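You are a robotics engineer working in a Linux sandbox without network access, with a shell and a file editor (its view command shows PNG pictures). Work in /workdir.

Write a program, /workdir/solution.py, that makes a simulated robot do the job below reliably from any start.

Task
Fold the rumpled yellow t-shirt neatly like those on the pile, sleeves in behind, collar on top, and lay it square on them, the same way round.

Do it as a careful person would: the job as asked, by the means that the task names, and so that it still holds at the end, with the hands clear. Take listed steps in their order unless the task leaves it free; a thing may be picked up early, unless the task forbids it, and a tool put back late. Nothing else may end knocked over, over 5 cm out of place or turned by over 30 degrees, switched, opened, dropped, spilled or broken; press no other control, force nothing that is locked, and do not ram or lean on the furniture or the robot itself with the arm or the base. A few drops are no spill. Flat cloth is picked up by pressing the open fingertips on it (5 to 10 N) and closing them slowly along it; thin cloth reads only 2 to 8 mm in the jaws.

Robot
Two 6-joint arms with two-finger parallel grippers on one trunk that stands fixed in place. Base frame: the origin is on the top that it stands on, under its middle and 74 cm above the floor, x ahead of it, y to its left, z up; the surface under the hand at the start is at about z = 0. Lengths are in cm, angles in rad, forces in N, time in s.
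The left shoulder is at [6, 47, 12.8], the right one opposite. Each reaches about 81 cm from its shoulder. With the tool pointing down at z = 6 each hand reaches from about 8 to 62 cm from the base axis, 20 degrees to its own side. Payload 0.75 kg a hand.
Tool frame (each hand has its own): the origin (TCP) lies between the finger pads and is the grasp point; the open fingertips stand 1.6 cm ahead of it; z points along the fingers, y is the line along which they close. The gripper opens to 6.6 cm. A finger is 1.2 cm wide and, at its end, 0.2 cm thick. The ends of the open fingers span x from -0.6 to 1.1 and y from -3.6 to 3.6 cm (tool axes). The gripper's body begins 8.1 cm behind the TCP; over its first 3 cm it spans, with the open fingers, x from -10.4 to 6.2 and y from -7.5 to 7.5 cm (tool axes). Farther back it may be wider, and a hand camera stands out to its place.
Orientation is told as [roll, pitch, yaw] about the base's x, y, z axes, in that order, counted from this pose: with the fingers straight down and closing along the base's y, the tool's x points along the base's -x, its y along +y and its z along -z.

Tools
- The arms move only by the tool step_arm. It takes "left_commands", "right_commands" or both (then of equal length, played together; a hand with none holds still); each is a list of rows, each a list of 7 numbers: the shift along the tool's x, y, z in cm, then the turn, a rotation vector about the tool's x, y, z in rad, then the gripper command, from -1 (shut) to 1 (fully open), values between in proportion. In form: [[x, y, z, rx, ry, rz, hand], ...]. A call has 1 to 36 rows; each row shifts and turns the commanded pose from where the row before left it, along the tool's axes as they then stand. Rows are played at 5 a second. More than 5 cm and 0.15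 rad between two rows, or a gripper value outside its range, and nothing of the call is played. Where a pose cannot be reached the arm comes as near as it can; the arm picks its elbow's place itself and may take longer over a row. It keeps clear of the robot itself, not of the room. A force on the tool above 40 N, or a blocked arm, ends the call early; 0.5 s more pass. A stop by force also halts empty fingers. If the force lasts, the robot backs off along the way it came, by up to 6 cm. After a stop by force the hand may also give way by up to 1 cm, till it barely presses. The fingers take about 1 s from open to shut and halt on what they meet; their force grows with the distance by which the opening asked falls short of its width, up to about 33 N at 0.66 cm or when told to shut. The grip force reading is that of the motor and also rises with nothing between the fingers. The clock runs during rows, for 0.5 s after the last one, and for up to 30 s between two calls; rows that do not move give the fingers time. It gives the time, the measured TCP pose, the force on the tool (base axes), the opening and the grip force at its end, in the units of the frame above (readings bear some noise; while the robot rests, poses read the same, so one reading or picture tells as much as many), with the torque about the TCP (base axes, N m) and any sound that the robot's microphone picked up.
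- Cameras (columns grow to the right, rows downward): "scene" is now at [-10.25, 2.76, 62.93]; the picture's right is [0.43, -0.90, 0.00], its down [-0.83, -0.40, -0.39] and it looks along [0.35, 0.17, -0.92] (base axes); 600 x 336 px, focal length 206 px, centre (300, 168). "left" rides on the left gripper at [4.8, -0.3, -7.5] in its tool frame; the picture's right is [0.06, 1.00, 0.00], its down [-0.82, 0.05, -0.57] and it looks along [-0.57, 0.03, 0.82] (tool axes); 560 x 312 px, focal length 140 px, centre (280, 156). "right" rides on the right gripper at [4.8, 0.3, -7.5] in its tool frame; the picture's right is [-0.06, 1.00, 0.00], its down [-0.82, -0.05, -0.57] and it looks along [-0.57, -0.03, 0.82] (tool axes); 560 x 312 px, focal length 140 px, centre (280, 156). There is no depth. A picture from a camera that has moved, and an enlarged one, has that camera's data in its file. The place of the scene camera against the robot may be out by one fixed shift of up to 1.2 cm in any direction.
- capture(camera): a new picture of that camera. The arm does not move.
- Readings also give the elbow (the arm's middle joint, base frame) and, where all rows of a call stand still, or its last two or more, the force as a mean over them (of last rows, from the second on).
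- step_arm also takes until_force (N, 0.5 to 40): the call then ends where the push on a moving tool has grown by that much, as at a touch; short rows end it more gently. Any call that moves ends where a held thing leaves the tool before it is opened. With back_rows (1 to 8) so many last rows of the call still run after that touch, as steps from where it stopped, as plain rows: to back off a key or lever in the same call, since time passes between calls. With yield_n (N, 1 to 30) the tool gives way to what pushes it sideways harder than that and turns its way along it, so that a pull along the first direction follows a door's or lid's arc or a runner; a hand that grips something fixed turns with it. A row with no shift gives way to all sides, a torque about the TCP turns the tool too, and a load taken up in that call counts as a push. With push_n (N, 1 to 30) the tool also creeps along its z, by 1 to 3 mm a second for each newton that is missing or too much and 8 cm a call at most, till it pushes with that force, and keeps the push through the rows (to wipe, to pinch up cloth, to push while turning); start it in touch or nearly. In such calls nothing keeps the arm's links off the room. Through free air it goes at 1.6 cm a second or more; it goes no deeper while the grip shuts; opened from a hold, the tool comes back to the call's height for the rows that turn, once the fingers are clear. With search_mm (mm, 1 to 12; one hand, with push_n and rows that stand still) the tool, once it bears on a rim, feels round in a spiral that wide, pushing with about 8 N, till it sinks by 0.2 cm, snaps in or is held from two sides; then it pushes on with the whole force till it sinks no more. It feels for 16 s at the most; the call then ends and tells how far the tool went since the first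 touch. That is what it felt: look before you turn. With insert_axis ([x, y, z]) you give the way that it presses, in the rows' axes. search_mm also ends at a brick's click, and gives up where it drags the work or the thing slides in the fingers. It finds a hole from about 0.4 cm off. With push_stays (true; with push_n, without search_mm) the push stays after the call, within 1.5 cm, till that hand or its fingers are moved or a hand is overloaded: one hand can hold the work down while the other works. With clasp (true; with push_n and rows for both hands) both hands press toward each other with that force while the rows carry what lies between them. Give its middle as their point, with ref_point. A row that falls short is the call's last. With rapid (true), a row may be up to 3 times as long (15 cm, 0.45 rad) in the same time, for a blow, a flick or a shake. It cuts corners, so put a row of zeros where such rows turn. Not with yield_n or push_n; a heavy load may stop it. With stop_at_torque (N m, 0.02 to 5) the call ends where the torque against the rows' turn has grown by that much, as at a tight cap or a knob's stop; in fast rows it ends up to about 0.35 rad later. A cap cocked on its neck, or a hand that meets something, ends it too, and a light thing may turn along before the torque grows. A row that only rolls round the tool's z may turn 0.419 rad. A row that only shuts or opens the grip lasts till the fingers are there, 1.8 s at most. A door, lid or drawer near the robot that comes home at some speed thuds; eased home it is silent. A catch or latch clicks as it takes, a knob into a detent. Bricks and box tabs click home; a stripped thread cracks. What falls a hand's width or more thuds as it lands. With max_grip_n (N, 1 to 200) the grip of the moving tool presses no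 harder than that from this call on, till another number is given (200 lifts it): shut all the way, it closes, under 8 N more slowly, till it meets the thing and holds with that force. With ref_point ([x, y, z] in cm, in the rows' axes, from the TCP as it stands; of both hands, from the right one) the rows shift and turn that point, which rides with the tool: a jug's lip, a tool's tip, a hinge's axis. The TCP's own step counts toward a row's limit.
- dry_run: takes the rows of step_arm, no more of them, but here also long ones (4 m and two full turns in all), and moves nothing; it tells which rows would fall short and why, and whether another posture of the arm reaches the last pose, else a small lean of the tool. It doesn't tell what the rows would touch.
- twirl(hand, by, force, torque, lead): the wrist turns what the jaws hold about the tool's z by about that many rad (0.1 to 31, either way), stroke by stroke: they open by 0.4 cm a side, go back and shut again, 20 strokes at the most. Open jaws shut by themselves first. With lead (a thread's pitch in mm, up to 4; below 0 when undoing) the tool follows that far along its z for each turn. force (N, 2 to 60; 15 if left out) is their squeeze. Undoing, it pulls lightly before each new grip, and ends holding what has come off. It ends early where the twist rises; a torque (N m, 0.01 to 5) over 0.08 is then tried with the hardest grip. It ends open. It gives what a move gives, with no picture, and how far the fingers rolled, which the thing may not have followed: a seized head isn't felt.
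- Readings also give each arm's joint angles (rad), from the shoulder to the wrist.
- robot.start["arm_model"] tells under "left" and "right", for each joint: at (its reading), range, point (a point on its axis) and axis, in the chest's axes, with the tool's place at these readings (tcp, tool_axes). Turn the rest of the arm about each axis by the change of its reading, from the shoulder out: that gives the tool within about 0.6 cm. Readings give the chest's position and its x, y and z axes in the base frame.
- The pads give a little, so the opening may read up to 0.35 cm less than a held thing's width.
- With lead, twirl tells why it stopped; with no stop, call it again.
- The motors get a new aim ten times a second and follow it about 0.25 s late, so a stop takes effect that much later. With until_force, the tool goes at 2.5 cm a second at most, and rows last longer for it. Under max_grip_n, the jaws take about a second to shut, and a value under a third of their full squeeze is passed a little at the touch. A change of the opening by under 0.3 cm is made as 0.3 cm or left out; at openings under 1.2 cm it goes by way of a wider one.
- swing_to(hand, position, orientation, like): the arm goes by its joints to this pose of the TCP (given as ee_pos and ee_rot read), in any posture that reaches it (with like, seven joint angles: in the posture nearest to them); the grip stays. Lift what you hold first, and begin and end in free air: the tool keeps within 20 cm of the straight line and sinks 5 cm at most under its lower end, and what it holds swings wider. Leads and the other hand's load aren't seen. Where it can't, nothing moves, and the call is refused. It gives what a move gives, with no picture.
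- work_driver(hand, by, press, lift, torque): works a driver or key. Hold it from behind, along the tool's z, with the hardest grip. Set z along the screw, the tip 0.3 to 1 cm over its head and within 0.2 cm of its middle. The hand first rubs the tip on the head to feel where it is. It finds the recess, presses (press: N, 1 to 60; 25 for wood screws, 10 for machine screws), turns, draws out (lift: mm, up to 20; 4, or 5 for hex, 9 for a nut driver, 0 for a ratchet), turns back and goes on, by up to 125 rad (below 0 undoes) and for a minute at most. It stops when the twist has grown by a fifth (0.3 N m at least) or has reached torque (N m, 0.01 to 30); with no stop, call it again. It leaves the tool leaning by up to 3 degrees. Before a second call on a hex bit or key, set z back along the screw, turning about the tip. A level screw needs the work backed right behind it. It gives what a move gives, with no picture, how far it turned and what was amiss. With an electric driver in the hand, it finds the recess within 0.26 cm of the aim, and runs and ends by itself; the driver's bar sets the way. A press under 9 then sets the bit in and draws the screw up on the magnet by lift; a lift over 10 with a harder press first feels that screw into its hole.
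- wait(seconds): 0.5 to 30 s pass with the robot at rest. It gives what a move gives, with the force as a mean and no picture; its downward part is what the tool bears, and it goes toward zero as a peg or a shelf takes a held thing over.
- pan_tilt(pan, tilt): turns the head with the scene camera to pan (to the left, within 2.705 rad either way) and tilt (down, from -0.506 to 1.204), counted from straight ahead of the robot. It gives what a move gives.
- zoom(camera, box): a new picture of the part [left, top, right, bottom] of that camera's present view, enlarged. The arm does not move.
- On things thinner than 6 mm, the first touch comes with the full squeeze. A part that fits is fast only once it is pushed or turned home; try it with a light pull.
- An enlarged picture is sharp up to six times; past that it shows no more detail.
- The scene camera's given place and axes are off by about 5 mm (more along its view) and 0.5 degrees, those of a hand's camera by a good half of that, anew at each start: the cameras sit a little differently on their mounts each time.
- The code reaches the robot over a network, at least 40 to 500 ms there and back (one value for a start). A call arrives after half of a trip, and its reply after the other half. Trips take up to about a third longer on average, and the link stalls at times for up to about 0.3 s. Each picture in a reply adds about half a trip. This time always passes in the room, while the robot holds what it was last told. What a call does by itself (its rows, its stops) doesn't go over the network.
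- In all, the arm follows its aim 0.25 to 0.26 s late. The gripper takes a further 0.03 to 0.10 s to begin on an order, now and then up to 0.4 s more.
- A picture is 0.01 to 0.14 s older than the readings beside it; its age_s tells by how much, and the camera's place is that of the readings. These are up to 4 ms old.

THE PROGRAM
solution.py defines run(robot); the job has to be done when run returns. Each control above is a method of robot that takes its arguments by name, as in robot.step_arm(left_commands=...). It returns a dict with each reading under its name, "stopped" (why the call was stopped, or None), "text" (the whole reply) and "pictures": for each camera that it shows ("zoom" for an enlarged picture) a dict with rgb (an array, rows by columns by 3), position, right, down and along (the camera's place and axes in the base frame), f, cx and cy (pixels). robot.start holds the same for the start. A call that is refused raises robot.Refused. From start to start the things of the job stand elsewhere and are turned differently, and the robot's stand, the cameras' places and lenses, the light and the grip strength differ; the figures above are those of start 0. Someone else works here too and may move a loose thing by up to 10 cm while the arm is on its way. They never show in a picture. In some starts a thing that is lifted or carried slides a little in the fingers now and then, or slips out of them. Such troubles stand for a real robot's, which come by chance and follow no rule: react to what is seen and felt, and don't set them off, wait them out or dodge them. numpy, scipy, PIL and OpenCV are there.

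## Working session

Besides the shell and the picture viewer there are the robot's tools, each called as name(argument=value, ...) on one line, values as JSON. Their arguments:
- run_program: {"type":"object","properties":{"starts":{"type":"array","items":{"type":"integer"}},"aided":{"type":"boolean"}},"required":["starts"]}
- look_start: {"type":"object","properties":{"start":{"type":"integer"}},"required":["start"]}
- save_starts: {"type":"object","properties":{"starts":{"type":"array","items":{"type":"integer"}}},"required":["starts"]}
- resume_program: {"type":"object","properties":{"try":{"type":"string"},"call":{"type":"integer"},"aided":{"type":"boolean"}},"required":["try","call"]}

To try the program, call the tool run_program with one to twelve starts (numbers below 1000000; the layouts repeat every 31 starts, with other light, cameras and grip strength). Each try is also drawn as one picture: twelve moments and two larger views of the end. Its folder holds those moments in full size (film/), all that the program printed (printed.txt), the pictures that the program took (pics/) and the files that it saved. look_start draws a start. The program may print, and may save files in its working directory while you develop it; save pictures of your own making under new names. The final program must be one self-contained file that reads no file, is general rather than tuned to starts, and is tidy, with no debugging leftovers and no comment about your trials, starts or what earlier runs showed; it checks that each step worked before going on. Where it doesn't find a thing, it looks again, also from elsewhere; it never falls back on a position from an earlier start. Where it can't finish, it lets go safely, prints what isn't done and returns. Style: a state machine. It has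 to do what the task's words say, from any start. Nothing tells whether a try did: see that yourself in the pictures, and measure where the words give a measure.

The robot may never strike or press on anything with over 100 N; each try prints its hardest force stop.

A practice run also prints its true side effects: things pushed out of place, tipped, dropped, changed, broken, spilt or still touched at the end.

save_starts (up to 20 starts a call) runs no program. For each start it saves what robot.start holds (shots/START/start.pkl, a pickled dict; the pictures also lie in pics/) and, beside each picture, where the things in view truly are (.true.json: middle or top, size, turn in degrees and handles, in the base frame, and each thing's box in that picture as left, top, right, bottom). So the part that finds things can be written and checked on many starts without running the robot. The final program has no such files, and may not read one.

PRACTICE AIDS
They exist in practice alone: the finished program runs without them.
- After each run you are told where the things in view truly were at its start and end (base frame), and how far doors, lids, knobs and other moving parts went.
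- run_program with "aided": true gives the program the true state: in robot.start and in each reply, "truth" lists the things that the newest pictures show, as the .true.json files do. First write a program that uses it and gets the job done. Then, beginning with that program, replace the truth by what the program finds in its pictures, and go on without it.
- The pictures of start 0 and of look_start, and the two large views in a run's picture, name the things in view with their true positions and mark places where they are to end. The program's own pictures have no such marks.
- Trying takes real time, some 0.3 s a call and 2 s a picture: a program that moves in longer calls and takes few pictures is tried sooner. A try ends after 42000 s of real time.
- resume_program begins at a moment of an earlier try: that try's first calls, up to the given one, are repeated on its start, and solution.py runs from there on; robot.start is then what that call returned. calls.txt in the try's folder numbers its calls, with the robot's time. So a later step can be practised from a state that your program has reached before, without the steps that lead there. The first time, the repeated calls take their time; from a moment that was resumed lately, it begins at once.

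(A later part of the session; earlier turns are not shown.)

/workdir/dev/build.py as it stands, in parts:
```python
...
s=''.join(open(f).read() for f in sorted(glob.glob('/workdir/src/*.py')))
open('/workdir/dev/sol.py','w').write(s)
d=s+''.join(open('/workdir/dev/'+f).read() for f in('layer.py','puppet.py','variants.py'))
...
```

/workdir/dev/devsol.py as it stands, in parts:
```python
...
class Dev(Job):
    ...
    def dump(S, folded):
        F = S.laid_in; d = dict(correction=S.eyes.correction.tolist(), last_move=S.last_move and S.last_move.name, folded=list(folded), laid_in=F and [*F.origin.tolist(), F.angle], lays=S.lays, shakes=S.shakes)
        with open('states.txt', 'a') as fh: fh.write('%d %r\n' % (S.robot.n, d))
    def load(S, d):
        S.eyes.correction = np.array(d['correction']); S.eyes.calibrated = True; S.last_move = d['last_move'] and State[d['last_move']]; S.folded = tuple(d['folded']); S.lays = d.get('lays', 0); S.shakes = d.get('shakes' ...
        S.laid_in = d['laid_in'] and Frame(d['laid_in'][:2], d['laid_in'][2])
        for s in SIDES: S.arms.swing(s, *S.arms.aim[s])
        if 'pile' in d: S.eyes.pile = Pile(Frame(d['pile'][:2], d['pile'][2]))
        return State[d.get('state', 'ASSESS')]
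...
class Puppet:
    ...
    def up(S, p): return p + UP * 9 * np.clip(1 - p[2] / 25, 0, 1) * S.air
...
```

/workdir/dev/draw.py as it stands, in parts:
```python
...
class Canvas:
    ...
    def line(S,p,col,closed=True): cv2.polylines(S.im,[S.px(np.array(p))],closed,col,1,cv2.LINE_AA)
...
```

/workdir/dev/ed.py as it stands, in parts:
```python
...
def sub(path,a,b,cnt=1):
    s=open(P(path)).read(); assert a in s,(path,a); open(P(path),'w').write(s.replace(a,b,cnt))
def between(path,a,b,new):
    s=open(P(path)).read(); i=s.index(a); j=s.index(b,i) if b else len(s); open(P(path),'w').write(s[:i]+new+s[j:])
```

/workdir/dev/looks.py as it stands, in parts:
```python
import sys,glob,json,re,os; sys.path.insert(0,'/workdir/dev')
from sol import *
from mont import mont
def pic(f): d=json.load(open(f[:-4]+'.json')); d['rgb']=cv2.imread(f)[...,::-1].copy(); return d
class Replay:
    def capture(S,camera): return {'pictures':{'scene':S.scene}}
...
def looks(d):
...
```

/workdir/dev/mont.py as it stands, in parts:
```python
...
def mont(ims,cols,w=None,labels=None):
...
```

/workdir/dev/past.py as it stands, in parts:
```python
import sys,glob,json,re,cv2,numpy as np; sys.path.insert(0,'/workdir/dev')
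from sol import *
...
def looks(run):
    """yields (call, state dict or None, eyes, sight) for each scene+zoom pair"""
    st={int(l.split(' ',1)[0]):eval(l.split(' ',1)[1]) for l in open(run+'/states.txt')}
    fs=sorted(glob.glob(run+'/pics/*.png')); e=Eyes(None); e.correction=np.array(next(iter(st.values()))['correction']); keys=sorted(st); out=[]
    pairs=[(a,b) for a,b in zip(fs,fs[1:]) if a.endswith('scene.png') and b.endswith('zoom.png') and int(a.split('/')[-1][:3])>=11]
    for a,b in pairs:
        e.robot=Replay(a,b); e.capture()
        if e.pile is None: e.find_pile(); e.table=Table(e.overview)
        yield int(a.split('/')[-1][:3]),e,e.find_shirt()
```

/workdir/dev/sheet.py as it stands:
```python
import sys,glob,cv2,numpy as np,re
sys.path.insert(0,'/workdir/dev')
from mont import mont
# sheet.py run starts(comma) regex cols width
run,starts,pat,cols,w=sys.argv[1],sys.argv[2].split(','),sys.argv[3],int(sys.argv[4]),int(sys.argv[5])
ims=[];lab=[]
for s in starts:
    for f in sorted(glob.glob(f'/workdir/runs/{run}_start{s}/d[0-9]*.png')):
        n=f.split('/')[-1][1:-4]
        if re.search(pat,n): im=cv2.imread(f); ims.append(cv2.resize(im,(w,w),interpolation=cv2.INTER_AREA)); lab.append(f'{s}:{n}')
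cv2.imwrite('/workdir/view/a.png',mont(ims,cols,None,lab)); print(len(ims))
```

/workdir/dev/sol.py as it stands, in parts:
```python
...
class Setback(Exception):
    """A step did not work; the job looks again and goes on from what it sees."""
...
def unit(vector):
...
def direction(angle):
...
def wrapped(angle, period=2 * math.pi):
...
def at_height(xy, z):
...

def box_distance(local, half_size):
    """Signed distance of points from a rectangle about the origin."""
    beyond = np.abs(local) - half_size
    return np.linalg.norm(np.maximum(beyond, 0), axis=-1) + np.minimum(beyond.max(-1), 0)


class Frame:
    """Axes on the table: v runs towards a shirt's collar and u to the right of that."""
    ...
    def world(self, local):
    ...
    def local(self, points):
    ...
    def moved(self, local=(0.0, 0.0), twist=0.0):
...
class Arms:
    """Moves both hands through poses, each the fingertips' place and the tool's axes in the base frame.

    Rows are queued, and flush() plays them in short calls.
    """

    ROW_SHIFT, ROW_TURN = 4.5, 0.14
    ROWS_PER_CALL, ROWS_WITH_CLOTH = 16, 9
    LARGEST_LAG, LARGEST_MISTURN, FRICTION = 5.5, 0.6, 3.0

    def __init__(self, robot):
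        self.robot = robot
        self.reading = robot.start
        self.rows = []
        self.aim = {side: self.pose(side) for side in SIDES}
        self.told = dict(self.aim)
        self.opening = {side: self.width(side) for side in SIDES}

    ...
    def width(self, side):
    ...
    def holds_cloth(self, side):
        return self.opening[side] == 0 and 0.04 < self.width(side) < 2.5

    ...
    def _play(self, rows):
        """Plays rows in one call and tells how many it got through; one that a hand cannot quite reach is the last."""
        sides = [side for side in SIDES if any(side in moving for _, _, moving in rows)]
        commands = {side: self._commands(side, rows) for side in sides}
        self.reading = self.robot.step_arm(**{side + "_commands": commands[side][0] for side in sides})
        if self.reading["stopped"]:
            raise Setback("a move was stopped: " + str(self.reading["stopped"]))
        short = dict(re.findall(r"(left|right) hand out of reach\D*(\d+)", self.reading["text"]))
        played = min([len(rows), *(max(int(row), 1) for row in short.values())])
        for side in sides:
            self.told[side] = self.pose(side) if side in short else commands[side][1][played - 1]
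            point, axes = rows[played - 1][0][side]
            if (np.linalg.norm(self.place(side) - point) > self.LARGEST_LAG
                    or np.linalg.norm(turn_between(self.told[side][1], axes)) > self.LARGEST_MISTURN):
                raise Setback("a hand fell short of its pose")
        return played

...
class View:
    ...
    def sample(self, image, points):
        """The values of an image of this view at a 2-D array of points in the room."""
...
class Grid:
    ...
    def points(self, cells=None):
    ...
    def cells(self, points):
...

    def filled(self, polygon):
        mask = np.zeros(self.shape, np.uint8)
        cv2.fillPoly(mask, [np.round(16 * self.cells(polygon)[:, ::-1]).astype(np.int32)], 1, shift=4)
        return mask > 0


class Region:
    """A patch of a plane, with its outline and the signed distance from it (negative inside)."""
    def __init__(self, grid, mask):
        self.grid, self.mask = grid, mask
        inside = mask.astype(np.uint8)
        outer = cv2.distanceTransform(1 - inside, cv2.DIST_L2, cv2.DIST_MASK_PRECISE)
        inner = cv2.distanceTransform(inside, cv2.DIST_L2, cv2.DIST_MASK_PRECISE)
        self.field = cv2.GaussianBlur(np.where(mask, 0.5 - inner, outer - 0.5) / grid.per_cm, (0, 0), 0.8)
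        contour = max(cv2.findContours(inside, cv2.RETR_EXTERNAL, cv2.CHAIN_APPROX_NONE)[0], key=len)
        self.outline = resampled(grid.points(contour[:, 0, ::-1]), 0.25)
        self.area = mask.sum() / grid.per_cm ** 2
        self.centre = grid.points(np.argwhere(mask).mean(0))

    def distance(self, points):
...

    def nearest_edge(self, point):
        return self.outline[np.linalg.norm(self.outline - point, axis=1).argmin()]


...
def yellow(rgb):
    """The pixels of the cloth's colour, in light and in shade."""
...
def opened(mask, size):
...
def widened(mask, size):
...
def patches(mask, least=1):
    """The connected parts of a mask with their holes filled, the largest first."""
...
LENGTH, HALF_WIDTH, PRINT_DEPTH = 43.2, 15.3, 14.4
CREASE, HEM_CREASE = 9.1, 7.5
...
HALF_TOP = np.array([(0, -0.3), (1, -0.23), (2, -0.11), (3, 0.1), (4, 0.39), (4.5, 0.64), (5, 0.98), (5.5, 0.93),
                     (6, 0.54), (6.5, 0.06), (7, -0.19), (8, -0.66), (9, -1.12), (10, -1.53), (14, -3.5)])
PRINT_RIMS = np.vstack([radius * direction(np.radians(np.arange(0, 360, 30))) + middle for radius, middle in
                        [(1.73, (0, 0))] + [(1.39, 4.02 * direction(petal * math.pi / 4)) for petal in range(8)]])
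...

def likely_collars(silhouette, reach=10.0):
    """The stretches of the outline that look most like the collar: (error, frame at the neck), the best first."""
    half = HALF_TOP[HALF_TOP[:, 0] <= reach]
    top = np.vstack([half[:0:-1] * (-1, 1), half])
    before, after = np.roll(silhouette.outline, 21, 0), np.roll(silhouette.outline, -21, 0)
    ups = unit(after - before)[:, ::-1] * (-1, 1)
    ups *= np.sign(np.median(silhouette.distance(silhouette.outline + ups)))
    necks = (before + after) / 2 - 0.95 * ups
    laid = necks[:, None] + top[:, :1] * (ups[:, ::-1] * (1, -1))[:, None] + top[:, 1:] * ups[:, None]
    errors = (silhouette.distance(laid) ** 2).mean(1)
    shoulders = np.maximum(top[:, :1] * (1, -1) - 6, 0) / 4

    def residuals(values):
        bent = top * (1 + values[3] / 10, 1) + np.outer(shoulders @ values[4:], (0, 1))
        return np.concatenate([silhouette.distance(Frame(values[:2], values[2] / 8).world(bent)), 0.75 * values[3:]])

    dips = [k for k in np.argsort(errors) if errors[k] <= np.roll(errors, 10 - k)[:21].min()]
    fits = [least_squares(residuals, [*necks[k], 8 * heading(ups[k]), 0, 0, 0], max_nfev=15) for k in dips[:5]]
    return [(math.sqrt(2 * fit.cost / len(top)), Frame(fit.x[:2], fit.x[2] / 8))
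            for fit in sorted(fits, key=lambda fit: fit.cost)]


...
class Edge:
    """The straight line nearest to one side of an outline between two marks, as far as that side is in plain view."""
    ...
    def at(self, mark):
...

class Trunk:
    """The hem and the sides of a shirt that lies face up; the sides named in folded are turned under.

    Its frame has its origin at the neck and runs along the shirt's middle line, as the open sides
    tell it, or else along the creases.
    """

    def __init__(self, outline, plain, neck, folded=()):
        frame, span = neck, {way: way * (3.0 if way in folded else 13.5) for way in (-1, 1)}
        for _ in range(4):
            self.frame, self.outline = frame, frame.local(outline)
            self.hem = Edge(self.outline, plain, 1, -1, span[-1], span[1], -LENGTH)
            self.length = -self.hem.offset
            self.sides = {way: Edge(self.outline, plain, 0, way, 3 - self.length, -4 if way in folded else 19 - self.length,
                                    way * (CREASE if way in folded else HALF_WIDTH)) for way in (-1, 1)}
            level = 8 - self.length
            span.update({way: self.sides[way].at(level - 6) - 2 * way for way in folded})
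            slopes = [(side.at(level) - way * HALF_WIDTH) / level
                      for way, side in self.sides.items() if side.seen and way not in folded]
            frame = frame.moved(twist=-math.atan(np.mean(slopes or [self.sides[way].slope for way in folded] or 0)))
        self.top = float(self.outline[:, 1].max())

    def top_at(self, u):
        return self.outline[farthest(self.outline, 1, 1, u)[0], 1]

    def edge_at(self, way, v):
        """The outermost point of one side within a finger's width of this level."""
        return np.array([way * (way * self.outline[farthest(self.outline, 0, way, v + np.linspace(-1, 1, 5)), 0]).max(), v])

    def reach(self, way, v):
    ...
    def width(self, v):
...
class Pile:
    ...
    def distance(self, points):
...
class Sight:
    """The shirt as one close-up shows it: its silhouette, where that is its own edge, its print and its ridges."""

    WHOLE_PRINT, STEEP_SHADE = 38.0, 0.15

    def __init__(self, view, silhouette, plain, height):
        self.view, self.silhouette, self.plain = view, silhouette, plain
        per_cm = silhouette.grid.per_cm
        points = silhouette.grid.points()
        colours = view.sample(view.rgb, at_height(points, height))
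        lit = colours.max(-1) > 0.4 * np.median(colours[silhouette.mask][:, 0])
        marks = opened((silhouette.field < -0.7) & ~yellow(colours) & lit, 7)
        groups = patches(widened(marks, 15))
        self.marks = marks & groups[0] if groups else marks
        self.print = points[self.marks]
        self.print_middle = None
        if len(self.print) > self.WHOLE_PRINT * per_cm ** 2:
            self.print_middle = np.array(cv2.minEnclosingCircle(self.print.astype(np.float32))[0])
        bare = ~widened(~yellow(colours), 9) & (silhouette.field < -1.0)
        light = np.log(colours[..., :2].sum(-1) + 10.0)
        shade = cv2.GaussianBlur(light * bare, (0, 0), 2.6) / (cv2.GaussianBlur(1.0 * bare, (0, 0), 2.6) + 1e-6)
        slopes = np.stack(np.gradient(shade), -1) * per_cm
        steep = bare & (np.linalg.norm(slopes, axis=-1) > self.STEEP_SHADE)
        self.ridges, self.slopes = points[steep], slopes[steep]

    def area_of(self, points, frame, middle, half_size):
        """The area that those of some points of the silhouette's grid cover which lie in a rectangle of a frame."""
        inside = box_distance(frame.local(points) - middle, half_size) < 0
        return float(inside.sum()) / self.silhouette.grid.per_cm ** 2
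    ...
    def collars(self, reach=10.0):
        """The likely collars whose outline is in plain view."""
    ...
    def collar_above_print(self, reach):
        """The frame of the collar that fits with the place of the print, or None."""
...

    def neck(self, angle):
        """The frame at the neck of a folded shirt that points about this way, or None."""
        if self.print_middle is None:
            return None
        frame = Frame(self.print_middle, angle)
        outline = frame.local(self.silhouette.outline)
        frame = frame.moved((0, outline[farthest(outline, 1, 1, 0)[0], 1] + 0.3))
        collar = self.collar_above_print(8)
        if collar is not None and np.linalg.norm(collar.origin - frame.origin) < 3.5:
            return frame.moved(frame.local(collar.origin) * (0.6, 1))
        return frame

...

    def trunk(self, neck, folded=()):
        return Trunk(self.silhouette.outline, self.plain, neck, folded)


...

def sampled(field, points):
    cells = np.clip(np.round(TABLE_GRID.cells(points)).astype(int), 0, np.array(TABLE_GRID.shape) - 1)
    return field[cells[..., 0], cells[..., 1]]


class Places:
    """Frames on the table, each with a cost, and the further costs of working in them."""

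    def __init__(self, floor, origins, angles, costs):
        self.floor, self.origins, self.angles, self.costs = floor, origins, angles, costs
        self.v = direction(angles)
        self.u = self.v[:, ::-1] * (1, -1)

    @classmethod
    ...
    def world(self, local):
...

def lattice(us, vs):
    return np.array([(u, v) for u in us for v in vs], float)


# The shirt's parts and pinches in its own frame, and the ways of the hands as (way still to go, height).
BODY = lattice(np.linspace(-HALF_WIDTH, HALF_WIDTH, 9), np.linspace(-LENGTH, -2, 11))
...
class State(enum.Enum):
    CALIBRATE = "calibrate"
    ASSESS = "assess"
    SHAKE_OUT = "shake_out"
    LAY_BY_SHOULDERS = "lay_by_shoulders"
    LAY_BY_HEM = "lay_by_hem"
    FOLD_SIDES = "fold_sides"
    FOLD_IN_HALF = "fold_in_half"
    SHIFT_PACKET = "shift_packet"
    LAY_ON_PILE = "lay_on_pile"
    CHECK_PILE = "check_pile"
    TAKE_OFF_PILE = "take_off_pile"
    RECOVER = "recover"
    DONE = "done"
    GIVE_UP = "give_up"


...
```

View /workdir/view/a.png

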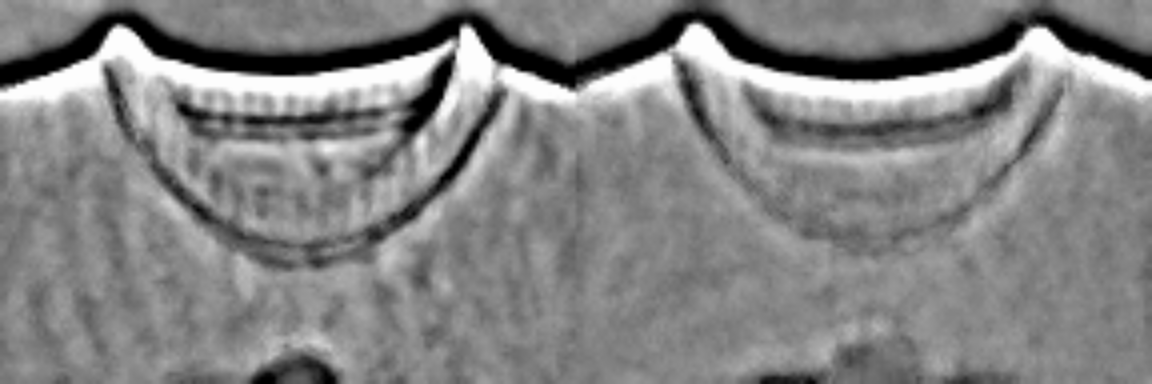

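```bash
cd /workdir; cat > /tmp/cache.py <<'EOF'
import sys,pickle; sys.path.insert(0,'/workdir/dev')
from past import *
out=[]
for run in sorted(glob.glob('/workdir/runs/02[67]_start*')+glob.glob('/workdir/runs/03*_start*')):
    ds=[f.split('look_')[1][:-4] for f in sorted(glob.glob(run+'/d[0-9]*_look_*.png'))]; st=[eval(l.split(' ',1)[1]) for l in open(run+'/states.txt')]; k=0; tr=False
    for n,e,s in looks(run):
        if s is None: continue
        if tr: tr=False; continue
        if k>=len(ds): break
        out.append(dict(name=run[-10:].replace('_start',':')+':%d'%k,next=ds[k],st=st[k],view=s.view,grid=s.silhouette.grid,mask=s.silhouette.mask,plain=s.plain)); tr=ds[k]=='shake_out'; k+=1
pickle.dump(out,open('/tmp/looks.pkl','wb')); print(len(out))
EOF
python /tmp/cache.py; cat > /tmp/t7.py <<'EOF'
import sys,pickle,time; sys.path.insert(0,'/workdir/dev')
from past import *
from mont import mont
ARC=np.array([(u,-5.7+.105*u*u+.0008*u**4) for u in np.linspace(-5.4,5.4,28)])
def neckline(s):
    sil=s.silhouette; colours=s.view.sample(s.view.rgb,at_height(sil.grid.points(),.5)); light=np.log(colours[...,:2].sum(-1)+10.)
    bare=~widened(~yellow(colours),5)
    seams=np.clip(cv2.GaussianBlur(light,(0,0),2.2)-cv2.GaussianBlur(light,(0,0),.75),0,.05)*bare
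    seams=cv2.dilate(seams,np.ones((2,2)))
    o=sil.outline; ups=unit(np.roll(o,-16,0)-np.roll(o,16,0))[:,::-1]*(-1,1); ups*=np.sign(np.median(sil.distance(o+ups)))
    ang=(np.arctan2(ups[::2,1],ups[::2,0])[:,None]+np.linspace(-.4,.4,9)).ravel(); v=direction(ang); u=v[:,::-1]*(1,-1); necks=np.repeat(o[::2],9,0)+.3*v
    W=lambda P: necks[:,None]+P[:,:1]*u[:,None]+P[:,1:]*v[:,None]
    half=HALF_TOP[:5]; top=np.vstack([half[:0:-1]*(-1,1),half]); mis=np.sqrt((sil.distance(W(top))**2).mean(1))
    def samp(P): c=np.clip(np.round(sil.grid.cells(P)).astype(int),0,np.array(sil.grid.shape)-1); return seams[c[...,0],c[...,1]]
    sc=np.max([samp(W(ARC*(w,1)+(0,d))).mean(1) for d in np.linspace(-.7,.7,8) for w in (.93,1,1.07)],0)
    t=sc-.02*mis; k=t.argmax(); far=np.linalg.norm(necks-necks[k],axis=1)>5
    return t[k],t[far].max(),Frame(necks[k],ang[k])
R=[]
for d in pickle.load(open('/tmp/looks.pkl','rb')):
    s=Sight(d['view'],Region(d['grid'],d['mask']),d['plain'],.5)
    if d['st']['folded']: continue
    t0=time.time(); a,b,F=neckline(s); dt=time.time()-t0; c=s.collars(); e,G=c[0] if c else (9,F)
    R.append((a,b,d['name'],e,np.linalg.norm(G.origin-F.origin),np.degrees(wrapped(G.angle-F.angle)),s,F,G))
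R.sort(key=lambda r:r[0]); print(dt,len(R))
print(' '.join('%.0f/%.0f%s'%(1000*r[0],1000*r[1],'*' if r[4]<1.5 and abs(r[5])<12 else '') for r in R))
ims=[];lab=[]
for a,b,name,e,dd,da,s,F,G in R:
    if a>.021 and not(dd<1.5 and abs(da)<12):
        g=F.world(np.stack(np.meshgrid(np.arange(-13,13,1/6),np.arange(5,-16,-1/6)),-1)); im=s.view.sample(s.view.rgb,at_height(g,.5))[...,::-1].copy()
        px=lambda p:tuple(np.round([(p[0]+13)*6,(5-p[1])*6]).astype(int).tolist())
        for p in ARC[::3]: cv2.circle(im,px(p),1,(255,255,255),-1)
        ims.append(im); lab.append('%s %.0f'%(name,1000*a))
cv2.imwrite('/workdir/view/a.png',mont(ims,8,None,lab)); print(len(ims))
EOF
python /tmp/t7.py
```

```text
230
0.08835363388061523 140
13/12 15/13 18/17 19/10 19/19 20/18 20/20 21/20 21/21 21/21 21/20 21/18 21/18 21/21* 21/20 22/16 22/18 22/14 22/20 23/20 23/20 23/21 23/16 23/21 23/21 23/21 23/21* 23/20 23/22 23/19 23/22 24/20 24/23 24/20 24/23 24/22 24/19 24/24 24/21 24/16 25/25 25/21 25/23 25/19 25/22 26/24 26/20 26/21 26/24 26/17 26/18 26/21 26/25 27/26* 27/24 27/26 27/21 27/19 27/26 27/24 27/25 28/18 28/22 28/19 28/20 28/28 28/27 28/20 29/19 29/28 29/23* 29/27 29/29 30/23 30/25 31/22 31/28 32/30 32/30 32/29 33/21 33/25* 34/29* 34/30 35/22* 35/27* 36/25* 36/27 36/25* 36/29 39/32* 40/22* 41/22* 41/19* 41/22* 42/18* 42/25* 43/21* 43/28* 43/23* 43/24* 44/32* 44/30* 44/32* 44/32* 44/21* 44/27* 44/26* 44/27* 44/24* 45/32* 45/19* 45/25* 45/28* 45/27* 45/23* 46/26* 46/32* 46/24* 46/23* 46/24* 46/31* 47/24* 47/28* 47/26* 47/27* 47/26* 47/29* 47/27* 47/25* 47/28* 47/26* 48/27* 48/21* 48/23* 48/23* 48/24* 48/40* 48/25* 49/25*
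71
```

View /workdir/view/a.png

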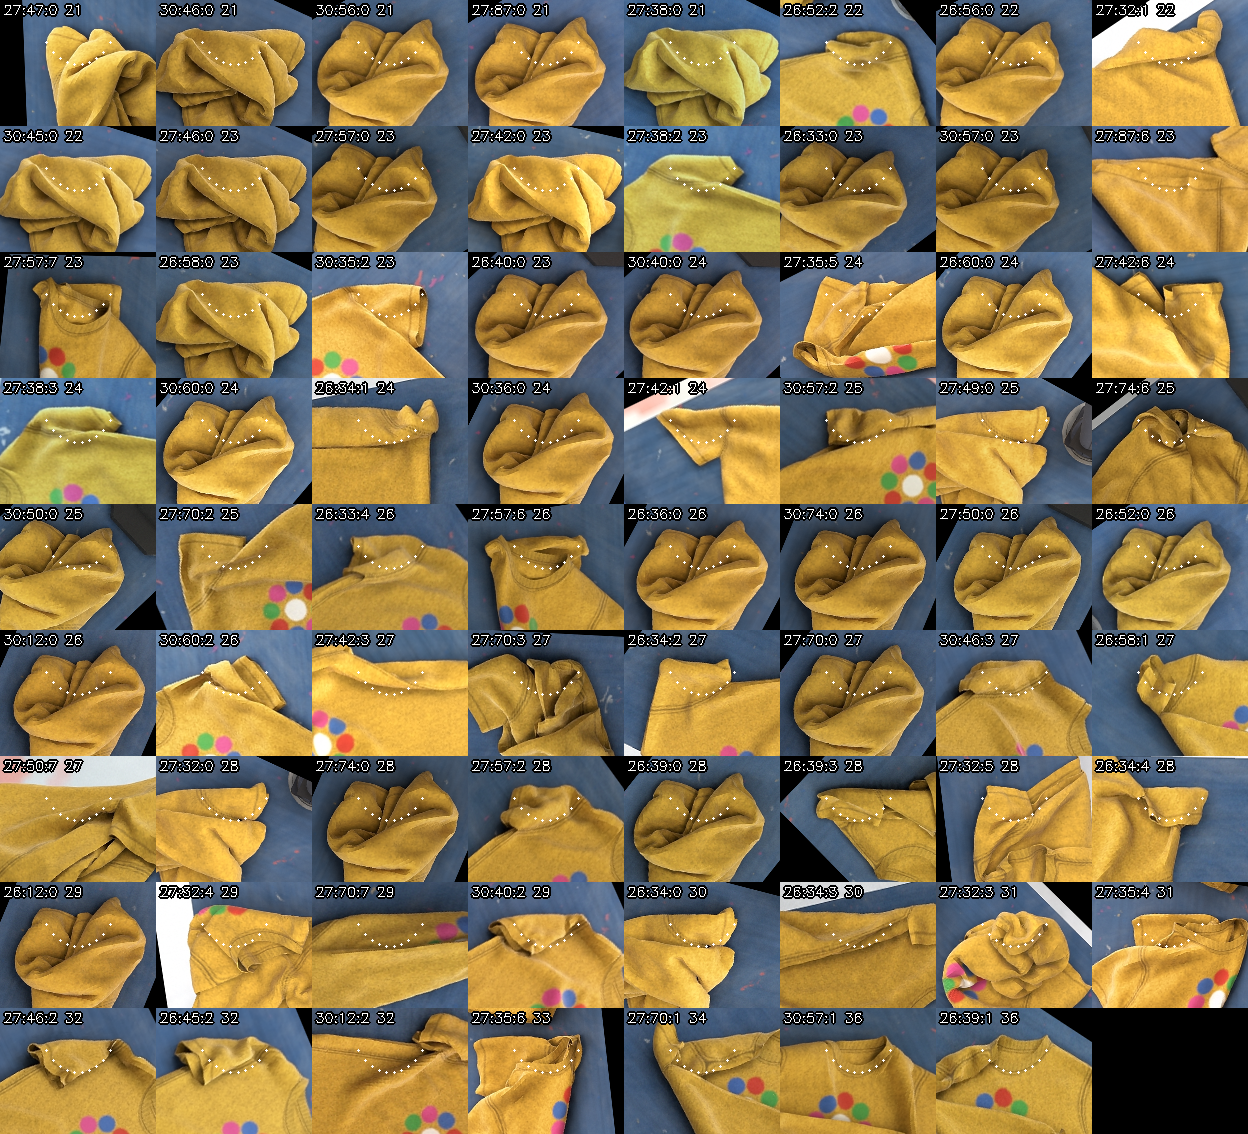

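```bash
cd /workdir; cat > /tmp/t7.py <<'EOF'
import sys,pickle,time; sys.path.insert(0,'/workdir/dev')
from past import *
from mont import mont
ARC=np.array([(u,-5.7+.105*u*u+.0008*u**4) for u in np.linspace(-5.2,5.2,27)])
def neckline(s):
    sil=s.silhouette; colours=s.view.sample(s.view.rgb,at_height(sil.grid.points(),.5)); light=np.log(colours[...,:2].sum(-1)+10.)
    bare=~widened(~yellow(colours),5)
    band=cv2.GaussianBlur(light,(0,0),2.2)-cv2.GaussianBlur(light,(0,0),.75)
    seams=cv2.dilate(np.clip(band,0,.04)*bare,np.ones((2,2)))
    slope=np.linalg.norm(np.gradient(cv2.GaussianBlur(light,(0,0),2.6)),axis=0)*6; rough=np.where(bare,np.clip(slope-.08,0,.3),.3)
    o=sil.outline; ups=unit(np.roll(o,-16,0)-np.roll(o,16,0))[:,::-1]*(-1,1); ups*=np.sign(np.median(sil.distance(o+ups)))
    ang=(np.arctan2(ups[::2,1],ups[::2,0])[:,None]+np.linspace(-.4,.4,9)).ravel(); v=direction(ang); u=v[:,::-1]*(1,-1); necks=np.repeat(o[::2],9,0)+.3*v
    W=lambda P: necks[:,None]+P[:,:1]*u[:,None]+P[:,1:]*v[:,None]
    half=HALF_TOP[:5]; top=np.vstack([half[:0:-1]*(-1,1),half]); mis=np.sqrt((sil.distance(W(top))**2).mean(1))
    def samp(I,P): c=np.clip(np.round(sil.grid.cells(P)).astype(int),0,np.array(sil.grid.shape)-1); return I[c[...,0],c[...,1]]
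    sc=np.max([samp(seams,W(ARC*(w,1)+(0,d))).mean(1) for d in np.linspace(-.7,1.3,11) for w in (.93,1,1.07)],0)
    t=sc-.015*mis-.08*samp(rough,W(ARC[4:-4]+(0,-1.3))).mean(1)
    if len(s.print)>20:
        P=s.print[::max(1,len(s.print)//40)]; mid=W(np.array([[0,-14.0]])); d=np.linalg.norm(P-mid,axis=-1)
        pet=np.linalg.norm(P-W(np.array([[0,-9.8]])),axis=-1).min(1)
        t+=.012-np.minimum(.008*np.maximum(d-5.8,0).mean(1)+.003*np.maximum(pet-1,0),.024)
    k=t.argmax(); far=np.linalg.norm(necks-necks[k],axis=1)>5
    return t[k],t[far].max(),Frame(necks[k],ang[k])
R=[]
for d in pickle.load(open('/tmp/looks.pkl','rb')):
    s=Sight(d['view'],Region(d['grid'],d['mask']),d['plain'],.5)
    if d['st']['folded']: continue
    t0=time.time(); a,b,F=neckline(s); dt=time.time()-t0; c=s.collars(); e,G=c[0] if c else (9,F)
    R.append((a,b,d['name'],e,np.linalg.norm(G.origin-F.origin),np.degrees(wrapped(G.angle-F.angle)),s,F,G))
R.sort(key=lambda r:r[0]); print(dt,len(R))
print(' '.join('%.0f/%.0f%s'%(1000*r[0],1000*r[1],'*' if r[4]<1.5 and abs(r[5])<12 else '') for r in R))
g=np.array([(*r[8].local(r[7].origin),r[5]) for r in R if r[3]<.2 and r[0]>.03]); print(g.mean(0),g.std(0))
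ims=[];lab=[]
for a,b,name,e,dd,da,s,F,G in R:
    if a>.014 and not(dd<1.5 and abs(da)<12):
        g=F.world(np.stack(np.meshgrid(np.arange(-13,13,1/6),np.arange(5,-16,-1/6)),-1)); im=s.view.sample(s.view.rgb,at_height(g,.5))[...,::-1].copy()
        px=lambda p:tuple(np.round([(p[0]+13)*6,(5-p[1])*6]).astype(int).tolist())
        for p in ARC[::3]: cv2.circle(im,px(p),1,(255,255,255),-1)
        ims.append(im); lab.append('%s %.0f'%(name,1000*a))
cv2.imwrite('/workdir/view/a.png',mont(ims[-32:],8,None,lab[-32:])); print(len(ims))
EOF
python /tmp/t7.py
```

```text
0.12726664543151855 140
9/5 13/12 14/12 14/10 14/12 15/11 15/10 15/9 15/14* 15/9 15/14 16/15 16/11 16/12 16/12 16/14 16/16 16/15* 16/16 17/16 17/16 17/12 17/16 17/17* 18/11 18/12 18/17 18/15 18/10 18/9 18/18 18/13 18/9 19/18 19/9 19/17 19/13 19/15 19/11 19/11 20/16 20/15 20/17 20/19 20/10 20/10 20/11 20/11 20/15 20/13 20/14 20/11 21/11 21/18 21/9 21/21 22/21 22/14 23/15 23/22 23/19 24/21 25/21 26/18 26/21* 26/24 26/20 27/27 29/26* 29/27* 29/29 31/31* 32/21* 36/28 38/25* 38/28 39/27* 40/21 41/23 42/27 43/30 44/23* 44/25* 44/28* 45/29* 46/30* 46/26* 47/30* 47/26* 47/24 47/23* 47/16* 47/28* 48/26* 48/30* 48/28* 48/20* 48/25* 48/27* 48/18* 48/27* 48/17* 48/21* 48/34* 48/28* 49/31* 49/21* 49/20* 49/21* 49/17* 49/23* 49/18* 49/28* 49/26* 49/22* 49/24* 49/20* 49/24* 49/24* 49/26* 50/17* 50/28* 50/30* 50/27* 50/19* 50/27* 50/21* 50/26* 50/27* 50/29* 50/28* 50/27* 50/26* 50/25* 50/21* 51/25* 51/25* 51/19* 51/28* 51/27*
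[ 0.31809354 -0.07055693 -1.71708978] [0.31015826 0.10222896 2.31176745]
68
```

View /workdir/view/a.png

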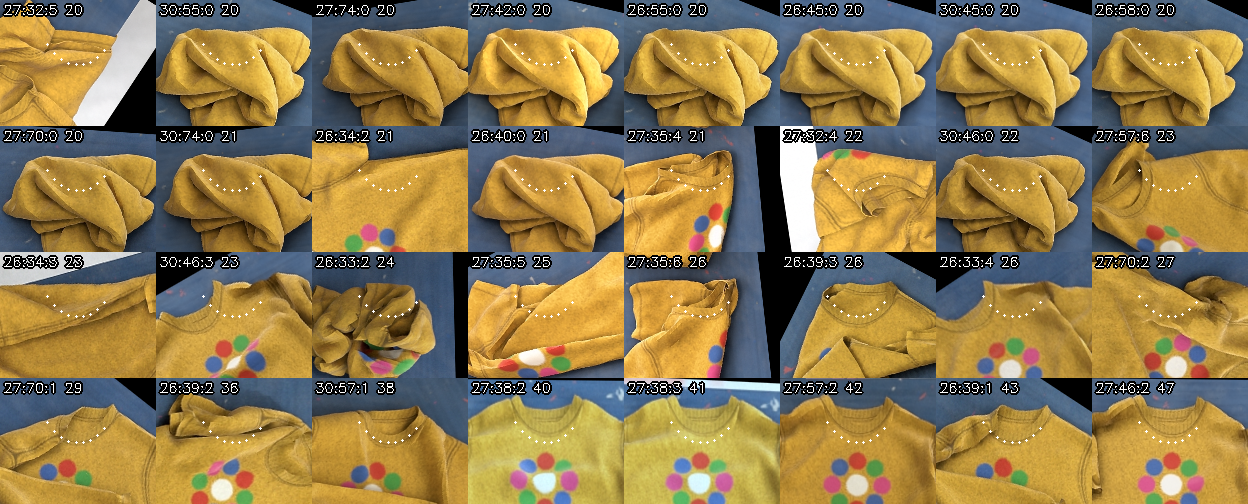

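```bash
cd /workdir; for s in 36 45 60 55; do grep -B1 "END pile" runs/030_start$s/log.txt | cut -c1-330; tail -1 runs/030_start$s/truth.txt | cut -c1-10 >/dev/null; done; tail -1 runs/030_start45/truth.txt | cut -c1-1500; cat /tmp/chk2.py; grep -h "find_pile" runs/02[67]*/log.txt runs/030*/log.txt | sort | uniq -c | sort -k7 -n | tail -8; python dev/sheet.py 030 36,45,60,55 'end' 4 330
```

```text
       truth  neck (-0.5 10.0 6.4) own (1.7 4.6 6.9) (-2.5 -2.4 6.9) (-7.6 5.2 8.0) (0.9 2.6 7.1) top 11.0 open 0.24 corners (7.8 7.7 7.7) (-9.0 9.7 6.8) (-9.0 -10.0 6.5) (5.2 -10.7 8.6)
   END pile [22.34, -22.12, 0.57] State.GIVE_UP False
       truth  neck (1.4 10.1 6.4) own (3.6 6.4 6.8) (0.6 8.3 6.7) (-4.9 7.0 7.3) (3.8 6.8 8.7) top 10.0 open 0.25 corners (10.9 8.3 6.8) (-7.1 11.4 7.9) (-8.4 -8.9 8.6) (6.4 -10.9 8.4)
   END pile [29.1, -24.58, 0.15] State.DONE [0.34, 0.02, 0.08, 0.48, 0.24]
       truth  neck (-0.4 9.1 6.4) own (1.1 4.7 6.9) (0.2 1.9 6.7) (-4.7 5.4 8.7) (6.9 3.0 7.3) top 10.2 open 0.25 corners (-6.1 11.0 7.5) (-8.5 -10.1 9.3) (6.3 -13.3 8.7) (9.9 7.5 6.9)
   END pile [6.06, -21.99, 0.02] State.DONE [0.42, 0.34, 0.18, 0.44, 0.62]
       truth  neck (1.5 10.3 6.5) own (2.0 7.5 6.7) (0.6 8.5 6.7) (-5.1 8.0 7.1) (5.8 5.3 9.2) top 10.7 open 0.23 corners (-7.4 10.8 7.0) (-6.5 -9.7 8.4) (7.3 -9.5 8.4) (10.3 9.6 6.8)
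   END pile [13.45, -22.94, -0.03] State.DONE [0.39, 0.54, 0.02, 0.14, 0.04]
137 [{"name": "yellow t-shirt", "centre": [28.9, -24.7, 7.8], "corners": [[38.9, -34.2, 6.8], [39.3, -15.9, 7.9], [19.1, -17.6, 8.6], [19.2, -32.5, 8.4]], "top_z": 10.0, "own_corners": [[36.0, -27.2, 6.8], [37.4, -24.0, 6.7], [35.3, -18.7, 7.3], [36.4, -27.3, 8.7]], "lies_open": 0.25, "neck": [39.3, -24.5, 6.4]}, {"name": "folded yellow t-shirt", "centre": [29.6, -24.9, 5.2], "size": [18.9, 22.9, 2.1], "yaw": -82.0, "tilt": 0, "foot_top_z": [4.2, 6.2]}, {"name": "folded yellow t-shirt", "centre": [30.3, -23.8, 3.1], "size": [18.9, 22.9, 2.1], "yaw": -81.0, "tilt": 0, "foot_top_z": [1.8, 4.3]}, {"name": "folded yellow t-shirt", "centre": [29.8, -24.5, 1.0], "size": [18.9, 22.9, 2.1], "yaw": -83.0, "tilt": 0, "foot_top_z": [-0.2, 2.2]}]
import sys; sys.path.insert(0,'/workdir/dev')
from looks import *
for d in sys.argv[1:]:
    d='/workdir/runs/'+d; log=open(d+'/log.txt').read()
    m=re.search(r'cal (\[.*?\])',log); 
    corr=np.array(eval(m[1])) if m else np.array(eval(open(d+'/states.txt').readline().split(' ',1)[1])['correction'])
    p=eval(re.findall(r'END pile (\[.*?\])',log)[-1]); R=Replay(); e=Eyes(R); e.correction=corr; e.pile=Pile(Frame(p[:2],p[2]))
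    R.z=pic(sorted(glob.glob(d+'/pics/*_zoom.png'))[-1]); R.scene=pic(sorted(glob.glob(d+'/pics/*_scene.png'))[-1]); e.capture()
    j=Job.__new__(Job); j.eyes=e; j.sight=e.look_at_pile(Job.TOP_HEIGHT); e.table=Table(e.overview)
    print(d[-12:], j.sight.print_middle is not None and np.round(j._faults_on_pile(),2), e._cloth(e.overview,TABLE_GRID,.5).__len__())
      2    find_pile err 0.22 shift 0.0
      2    find_pile err 0.27 shift 0.0
      2    find_pile err 0.32 shift 0.0
      2    find_pile err 1.14 shift 0.0
      3    find_pile err 0.30 shift 0.0
      3    find_pile err 0.32 shift 0.1
      4    find_pile err 0.30 shift 0.1
      8    find_pile err 0.31 shift 0.0
4
```

View /workdir/view/a.png

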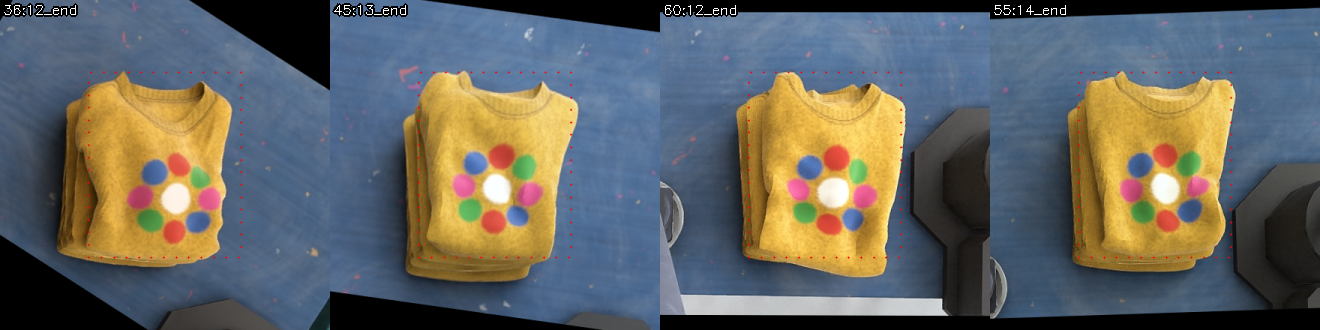

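```bash
cd /workdir; cat > /tmp/e2.py <<'EOF'
import sys; sys.path.insert(0,'/workdir/dev')
from ed import *
J='src/i_job.py'; H='src/h_survey.py'; D='src/d_pattern.py'; F='src/f_plan.py'; B='src/b_motion.py'; C='src/c_vision.py'; E='src/e_room.py'
# motion
between(B,'''        if self.reading["stopped"]:''','''        for side in sides:
            self.told''','''        stop = str(self.reading["stopped"] or "")
        short = dict(re.findall(r"(left|right) hand out of reach\\D*(\\d+)", self.reading["text"]))
        slip = re.search(r"row (\\d+) \\((left|right) hand\\): the held thing left", stop)
        if slip and self.width(slip[2]) > self.EMPTY:
            short = dict.fromkeys(sides, slip[1])
        elif stop:
            raise Setback("a move was stopped: " + stop)
        played = min([len(rows), *(max(int(row), 1) for row in short.values())])
''')
sub(B,'''"""Plays rows in one call and tells how many it got through; one that a hand cannot quite reach is the last."""''','''"""Plays rows in one call and tells how many it got through.

        The call ends early at a row that a hand cannot quite reach, or in which cloth gives way between the fingers.
        """''')
sub(B,"    LARGEST_LAG, LARGEST_MISTURN, FRICTION = 5.5, 0.6, 3.0\n","    LARGEST_LAG, LARGEST_MISTURN, FRICTION, EMPTY = 5.5, 0.6, 3.0, 0.04\n")
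sub(B,"0.04 < self.width(side) < 2.5","self.EMPTY < self.width(side) < 2.5",2)
# vision
sub(C,'''    def filled(self, polygon):''','''    def pick(self, image, points):
        """The values of an image on this raster in the cells nearest to some points."""
        cells = np.clip(np.round(self.cells(points)).astype(int), 0, np.array(self.shape) - 1)
        return image[cells[..., 0], cells[..., 1]]

    def filled(self, polygon):''')
sub(C,'''    def nearest_edge(self, point):''','''    def normals(self, step):
        """The outward directions along the outline, across chords of so many points to either side."""
        normals = unit(np.roll(self.outline, -step, 0) - np.roll(self.outline, step, 0))[:, ::-1] * (-1, 1)
        return normals * np.sign(np.median(self.distance(self.outline + normals)))

    def nearest_edge(self, point):''')
between(H,"def sampled(field","class Places","")
s=open(P(H)).read().replace("sampled(","TABLE_GRID.pick("); open(P(H),'w').write(s)
sub(D,"PRINT_RIMS =","NECKLINE = np.array([(u, -5.7 + 0.105 * u ** 2 + 0.0008 * u ** 4) for u in np.linspace(-5.2, 5.2, 27)])\nPRINT_RIMS =")
between(D,"def likely_collars","    shoulders = np.maximum",'''def top_edge(reach):
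    """The points of the collar's and shoulders' edge that lie within reach of the middle line."""
    half = HALF_TOP[HALF_TOP[:, 0] <= reach]
    return np.vstack([half[:0:-1] * (-1, 1), half])


def laid(pattern, origins, ups):
    """The points of a pattern as they lie in each of many frames."""
    pattern = np.atleast_2d(pattern)
    return origins[:, None] + pattern[:, :1] * (ups[:, ::-1] * (1, -1))[:, None] + pattern[:, 1:] * ups[:, None]


def likely_collars(silhouette, reach=10.0):
    """The stretches of the outline that look most like the collar: (error, frame at the neck), the best first."""
    top, ups = top_edge(reach), silhouette.normals(21)
    necks = (np.roll(silhouette.outline, 21, 0) + np.roll(silhouette.outline, -21, 0)) / 2 - 0.95 * ups
    errors = (silhouette.distance(laid(top, necks, ups)) ** 2).mean(1)
''')
between(D,"class Trunk:","        self.top = float",'''class Trunk:
    """The hem and the sides of a shirt that lies face up.

    Its frame has its origin at the neck and runs along the shirt's middle line, as one open side
    (1 on the right, -1 on the left) tells it or else along the creases of the folded sides.
    """

    def __init__(self, outline, plain, neck, open_side=0):
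        frame, span = neck, sorted((-4 * open_side, 13.5 * open_side)) if open_side else (-3, 3)
        for _ in range(4):
            self.frame, self.outline = frame, frame.local(outline)
            self.hem = Edge(self.outline, plain, 1, -1, *span, -LENGTH)
            self.length = -self.hem.offset
            self.sides = {way: Edge(self.outline, plain, 0, way, 3 - self.length, 19 - self.length if open_side else -4,
                                    way * (HALF_WIDTH if open_side else CREASE)) for way in (-1, 1)}
            if open_side:
                slope = (self.sides[open_side].at(8 - self.length) - open_side * HALF_WIDTH) / (8 - self.length)
            else:
                span = [side.at(2 - self.length) - 2 * way for way, side in self.sides.items()]
                slope = np.mean([side.slope for side in self.sides.values()])
            frame = frame.moved(twist=-math.atan(slope))
''')
between(E,"        marks = opened((silhouette.field","        groups =",'''        inside = ~widened(~patches(widened(silhouette.mask, 25))[0], 33)
        marks = opened(inside & ~yellow(colours) & lit, 7)
''')
sub(E,'''        self.print = points[self.marks]
''','''        red, green, blue = np.moveaxis(colours.astype(float), -1, 0)
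        self.print, self.red_print = points[self.marks], points[self.marks & (red > 1.7 * green) & (blue < 1.4 * green + 10)]
''')
sub(E,'''        self.ridges, self.slopes = points[steep], slopes[steep]
''','''        self.ridges, self.slopes = points[steep], slopes[steep]
        self.unevenness = np.where(bare, np.clip(np.linalg.norm(slopes, axis=-1) - 0.08, 0, 0.3), 0.3)
        lines = cv2.GaussianBlur(light, (0, 0), 2.2) - cv2.GaussianBlur(light, (0, 0), 0.75)
        self.seams = cv2.dilate(np.clip(lines, 0, 0.04) * bare, np.eye(3, dtype=np.uint8) | np.eye(3, dtype=np.uint8)[::-1])
''')
sub(E,'''    def neck(self, angle):''','''    def front_collar(self):
        """The frame of a collar whose deep neckline shows, with smooth cloth and any print in place below it, or None."""
        silhouette, grid = self.silhouette, self.silhouette.grid
        normals = silhouette.normals(16)[::2]
        angles = np.add.outer(np.arctan2(normals[:, 1], normals[:, 0]), np.linspace(-0.4, 0.4, 9)).ravel()
        ups = direction(angles)
        necks = np.repeat(silhouette.outline[::2], 9, 0) + 0.3 * ups
        likeness = np.max([grid.pick(self.seams, laid(NECKLINE * scale, necks, ups)).mean(1)
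                           for scale in lattice((0.93, 1, 1.07), np.linspace(0.72, 1.12, 9))], 0)
        likeness -= 0.015 * np.sqrt((silhouette.distance(laid(top_edge(4), necks, ups)) ** 2).mean(1))
        likeness -= 0.08 * grid.pick(self.unevenness, laid(NECKLINE[4:-4] - (0, 1.3), necks, ups)).mean(1)
        if len(self.print):
            stray = np.linalg.norm(self.print[::1 + len(self.print) // 40] - laid((0, -14), necks, ups), axis=-1)
            petals = self.red_print if len(self.red_print) else self.print
            miss = np.linalg.norm(petals[::1 + len(petals) // 40] - laid((0, -9.8), necks, ups), axis=-1).min(1)
            likeness += 0.012 - np.minimum(0.008 * np.maximum(stray - 5.8, 0).mean(1) + 0.003 * np.maximum(miss - 1, 0), 0.024)
        best = likeness.argmax()
        return Frame(necks[best], angles[best]) if likeness[best] > self.NECKLINE_LIKENESS else None

    def neck(self, angle):''')
sub(E,"WHOLE_PRINT, STEEP_SHADE = 38.0, 0.15","WHOLE_PRINT, STEEP_SHADE, NECKLINE_LIKENESS = 38.0, 0.15, 0.03")
sub(E,'''    def trunk(self, neck, folded=()):
        return Trunk(self.silhouette.outline, self.plain, neck, folded)''','''    def trunk(self, neck, open_side=0):
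        return Trunk(self.silhouette.outline, self.plain, neck, open_side)''')
between(H,"def lattice(","# The shirt's parts","")
sub('src/a_geometry.py',"def box_distance(",'''def lattice(us, vs):
    return np.array([(u, v) for u in us for v in vs], float)


def box_distance(''')
EOF
python /tmp/e2.py; python dev/build.py; cat > /tmp/t8.py <<'EOF'
import sys,pickle,time; sys.path.insert(0,'/workdir/dev')
from past import *
from mont import mont
import sol
src=open('/workdir/dev/sol.py').read().replace("return Frame(necks[best], angles[best]) if likeness[best] > self.NECKLINE_LIKENESS else None","return likeness[best],Frame(necks[best], angles[best])"); exec(src)
R=[]
for d in pickle.load(open('/tmp/looks.pkl','rb')):
    s=Sight(d['view'],Region(d['grid'],d['mask']),d['plain'],.5)
    t0=time.time(); a,F=s.front_collar(); dt=time.time()-t0; G=s.collar_above_print(8) or (s.collars() or [(0,F)])[0][1]
    R.append((a,bool(d['st']['folded']),d['name'],0,np.linalg.norm(G.origin-F.origin),np.degrees(wrapped(G.angle-F.angle)),s,F,G))
R.sort(key=lambda r:r[0]); print(dt,len(R))
for f in (0,1): print(' '.join('%.0f%s'%(1000*r[0],'*' if r[4]<1.5 and abs(r[5])<12 else '') for r in R if r[1]==f))
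g=np.array([(*r[8].local(r[7].origin),r[5]) for r in R if r[4]<1.5 and r[0]>.04]); print(g.mean(0),g.std(0))
ims=[];lab=[]
for a,b,name,e,dd,da,s,F,G in R:
    if a>.02 and not(dd<1.5 and abs(da)<12):
        g=F.world(np.stack(np.meshgrid(np.arange(-13,13,1/6),np.arange(5,-16,-1/6)),-1)); im=s.view.sample(s.view.rgb,at_height(g,.5))[...,::-1].copy()
        px=lambda p:tuple(np.round([(p[0]+13)*6,(5-p[1])*6]).astype(int).tolist())
        for p in NECKLINE[::3]: cv2.circle(im,px(p),1,(255,255,255),-1)
        ims.append(im); lab.append('%s %.0f'%(name,1000*a))
cv2.imwrite('/workdir/view/a.png',mont(ims[-32:],8,None,lab[-32:])); print(len(ims))
EOF
python /tmp/t8.py
```

```text
0.07152080535888672 230
11 17 17 17 18 18 18 18 18 19 19 19* 19 19 19 20 20 21 21 21 21 22 22 22 22 22 22 22 22 22 22 22 22 22 22 23 23 23 23 23 23 23 23 23 24 24 24 24 24 24 25 25 26* 26 26 27 27 27 27 27 28 28 28 31 31 31 33 34* 35* 37* 37 37* 38 40* 41 41 43 43* 44 45* 46* 46* 46* 47 47* 47 48* 48* 48* 48* 48* 48* 48 48* 48* 48* 48 49* 49* 49* 49* 49* 49* 49* 49* 49* 49* 49* 49* 49* 50* 50* 50* 50* 50* 50* 50* 50* 50* 50* 50* 50* 50* 51* 51* 51* 51* 51* 51* 51* 51* 51* 51* 51* 51* 51* 51* 51* 51* 52*
10 11 13 14 14 16 17 18 19 19 20* 20 20 22 23 24 24 24 29 29* 30* 30 32 32* 34 34 34* 34* 35* 35* 36* 36* 36* 36* 36 37* 37* 37* 37 38* 38* 38* 39 39* 39* 39 39* 40 40 41* 41 41* 41* 41* 41 42* 42* 42* 42* 42* 43* 43* 44* 44* 44* 44* 45* 45* 45 46* 47 48* 48* 48* 48* 48* 49* 49* 49* 49* 49* 49* 49* 49* 49* 50* 50* 50* 50* 50*
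[ 0.36687673 -0.16289864 -2.31335214] [0.41996863 0.1605407  2.60611797]
80
```

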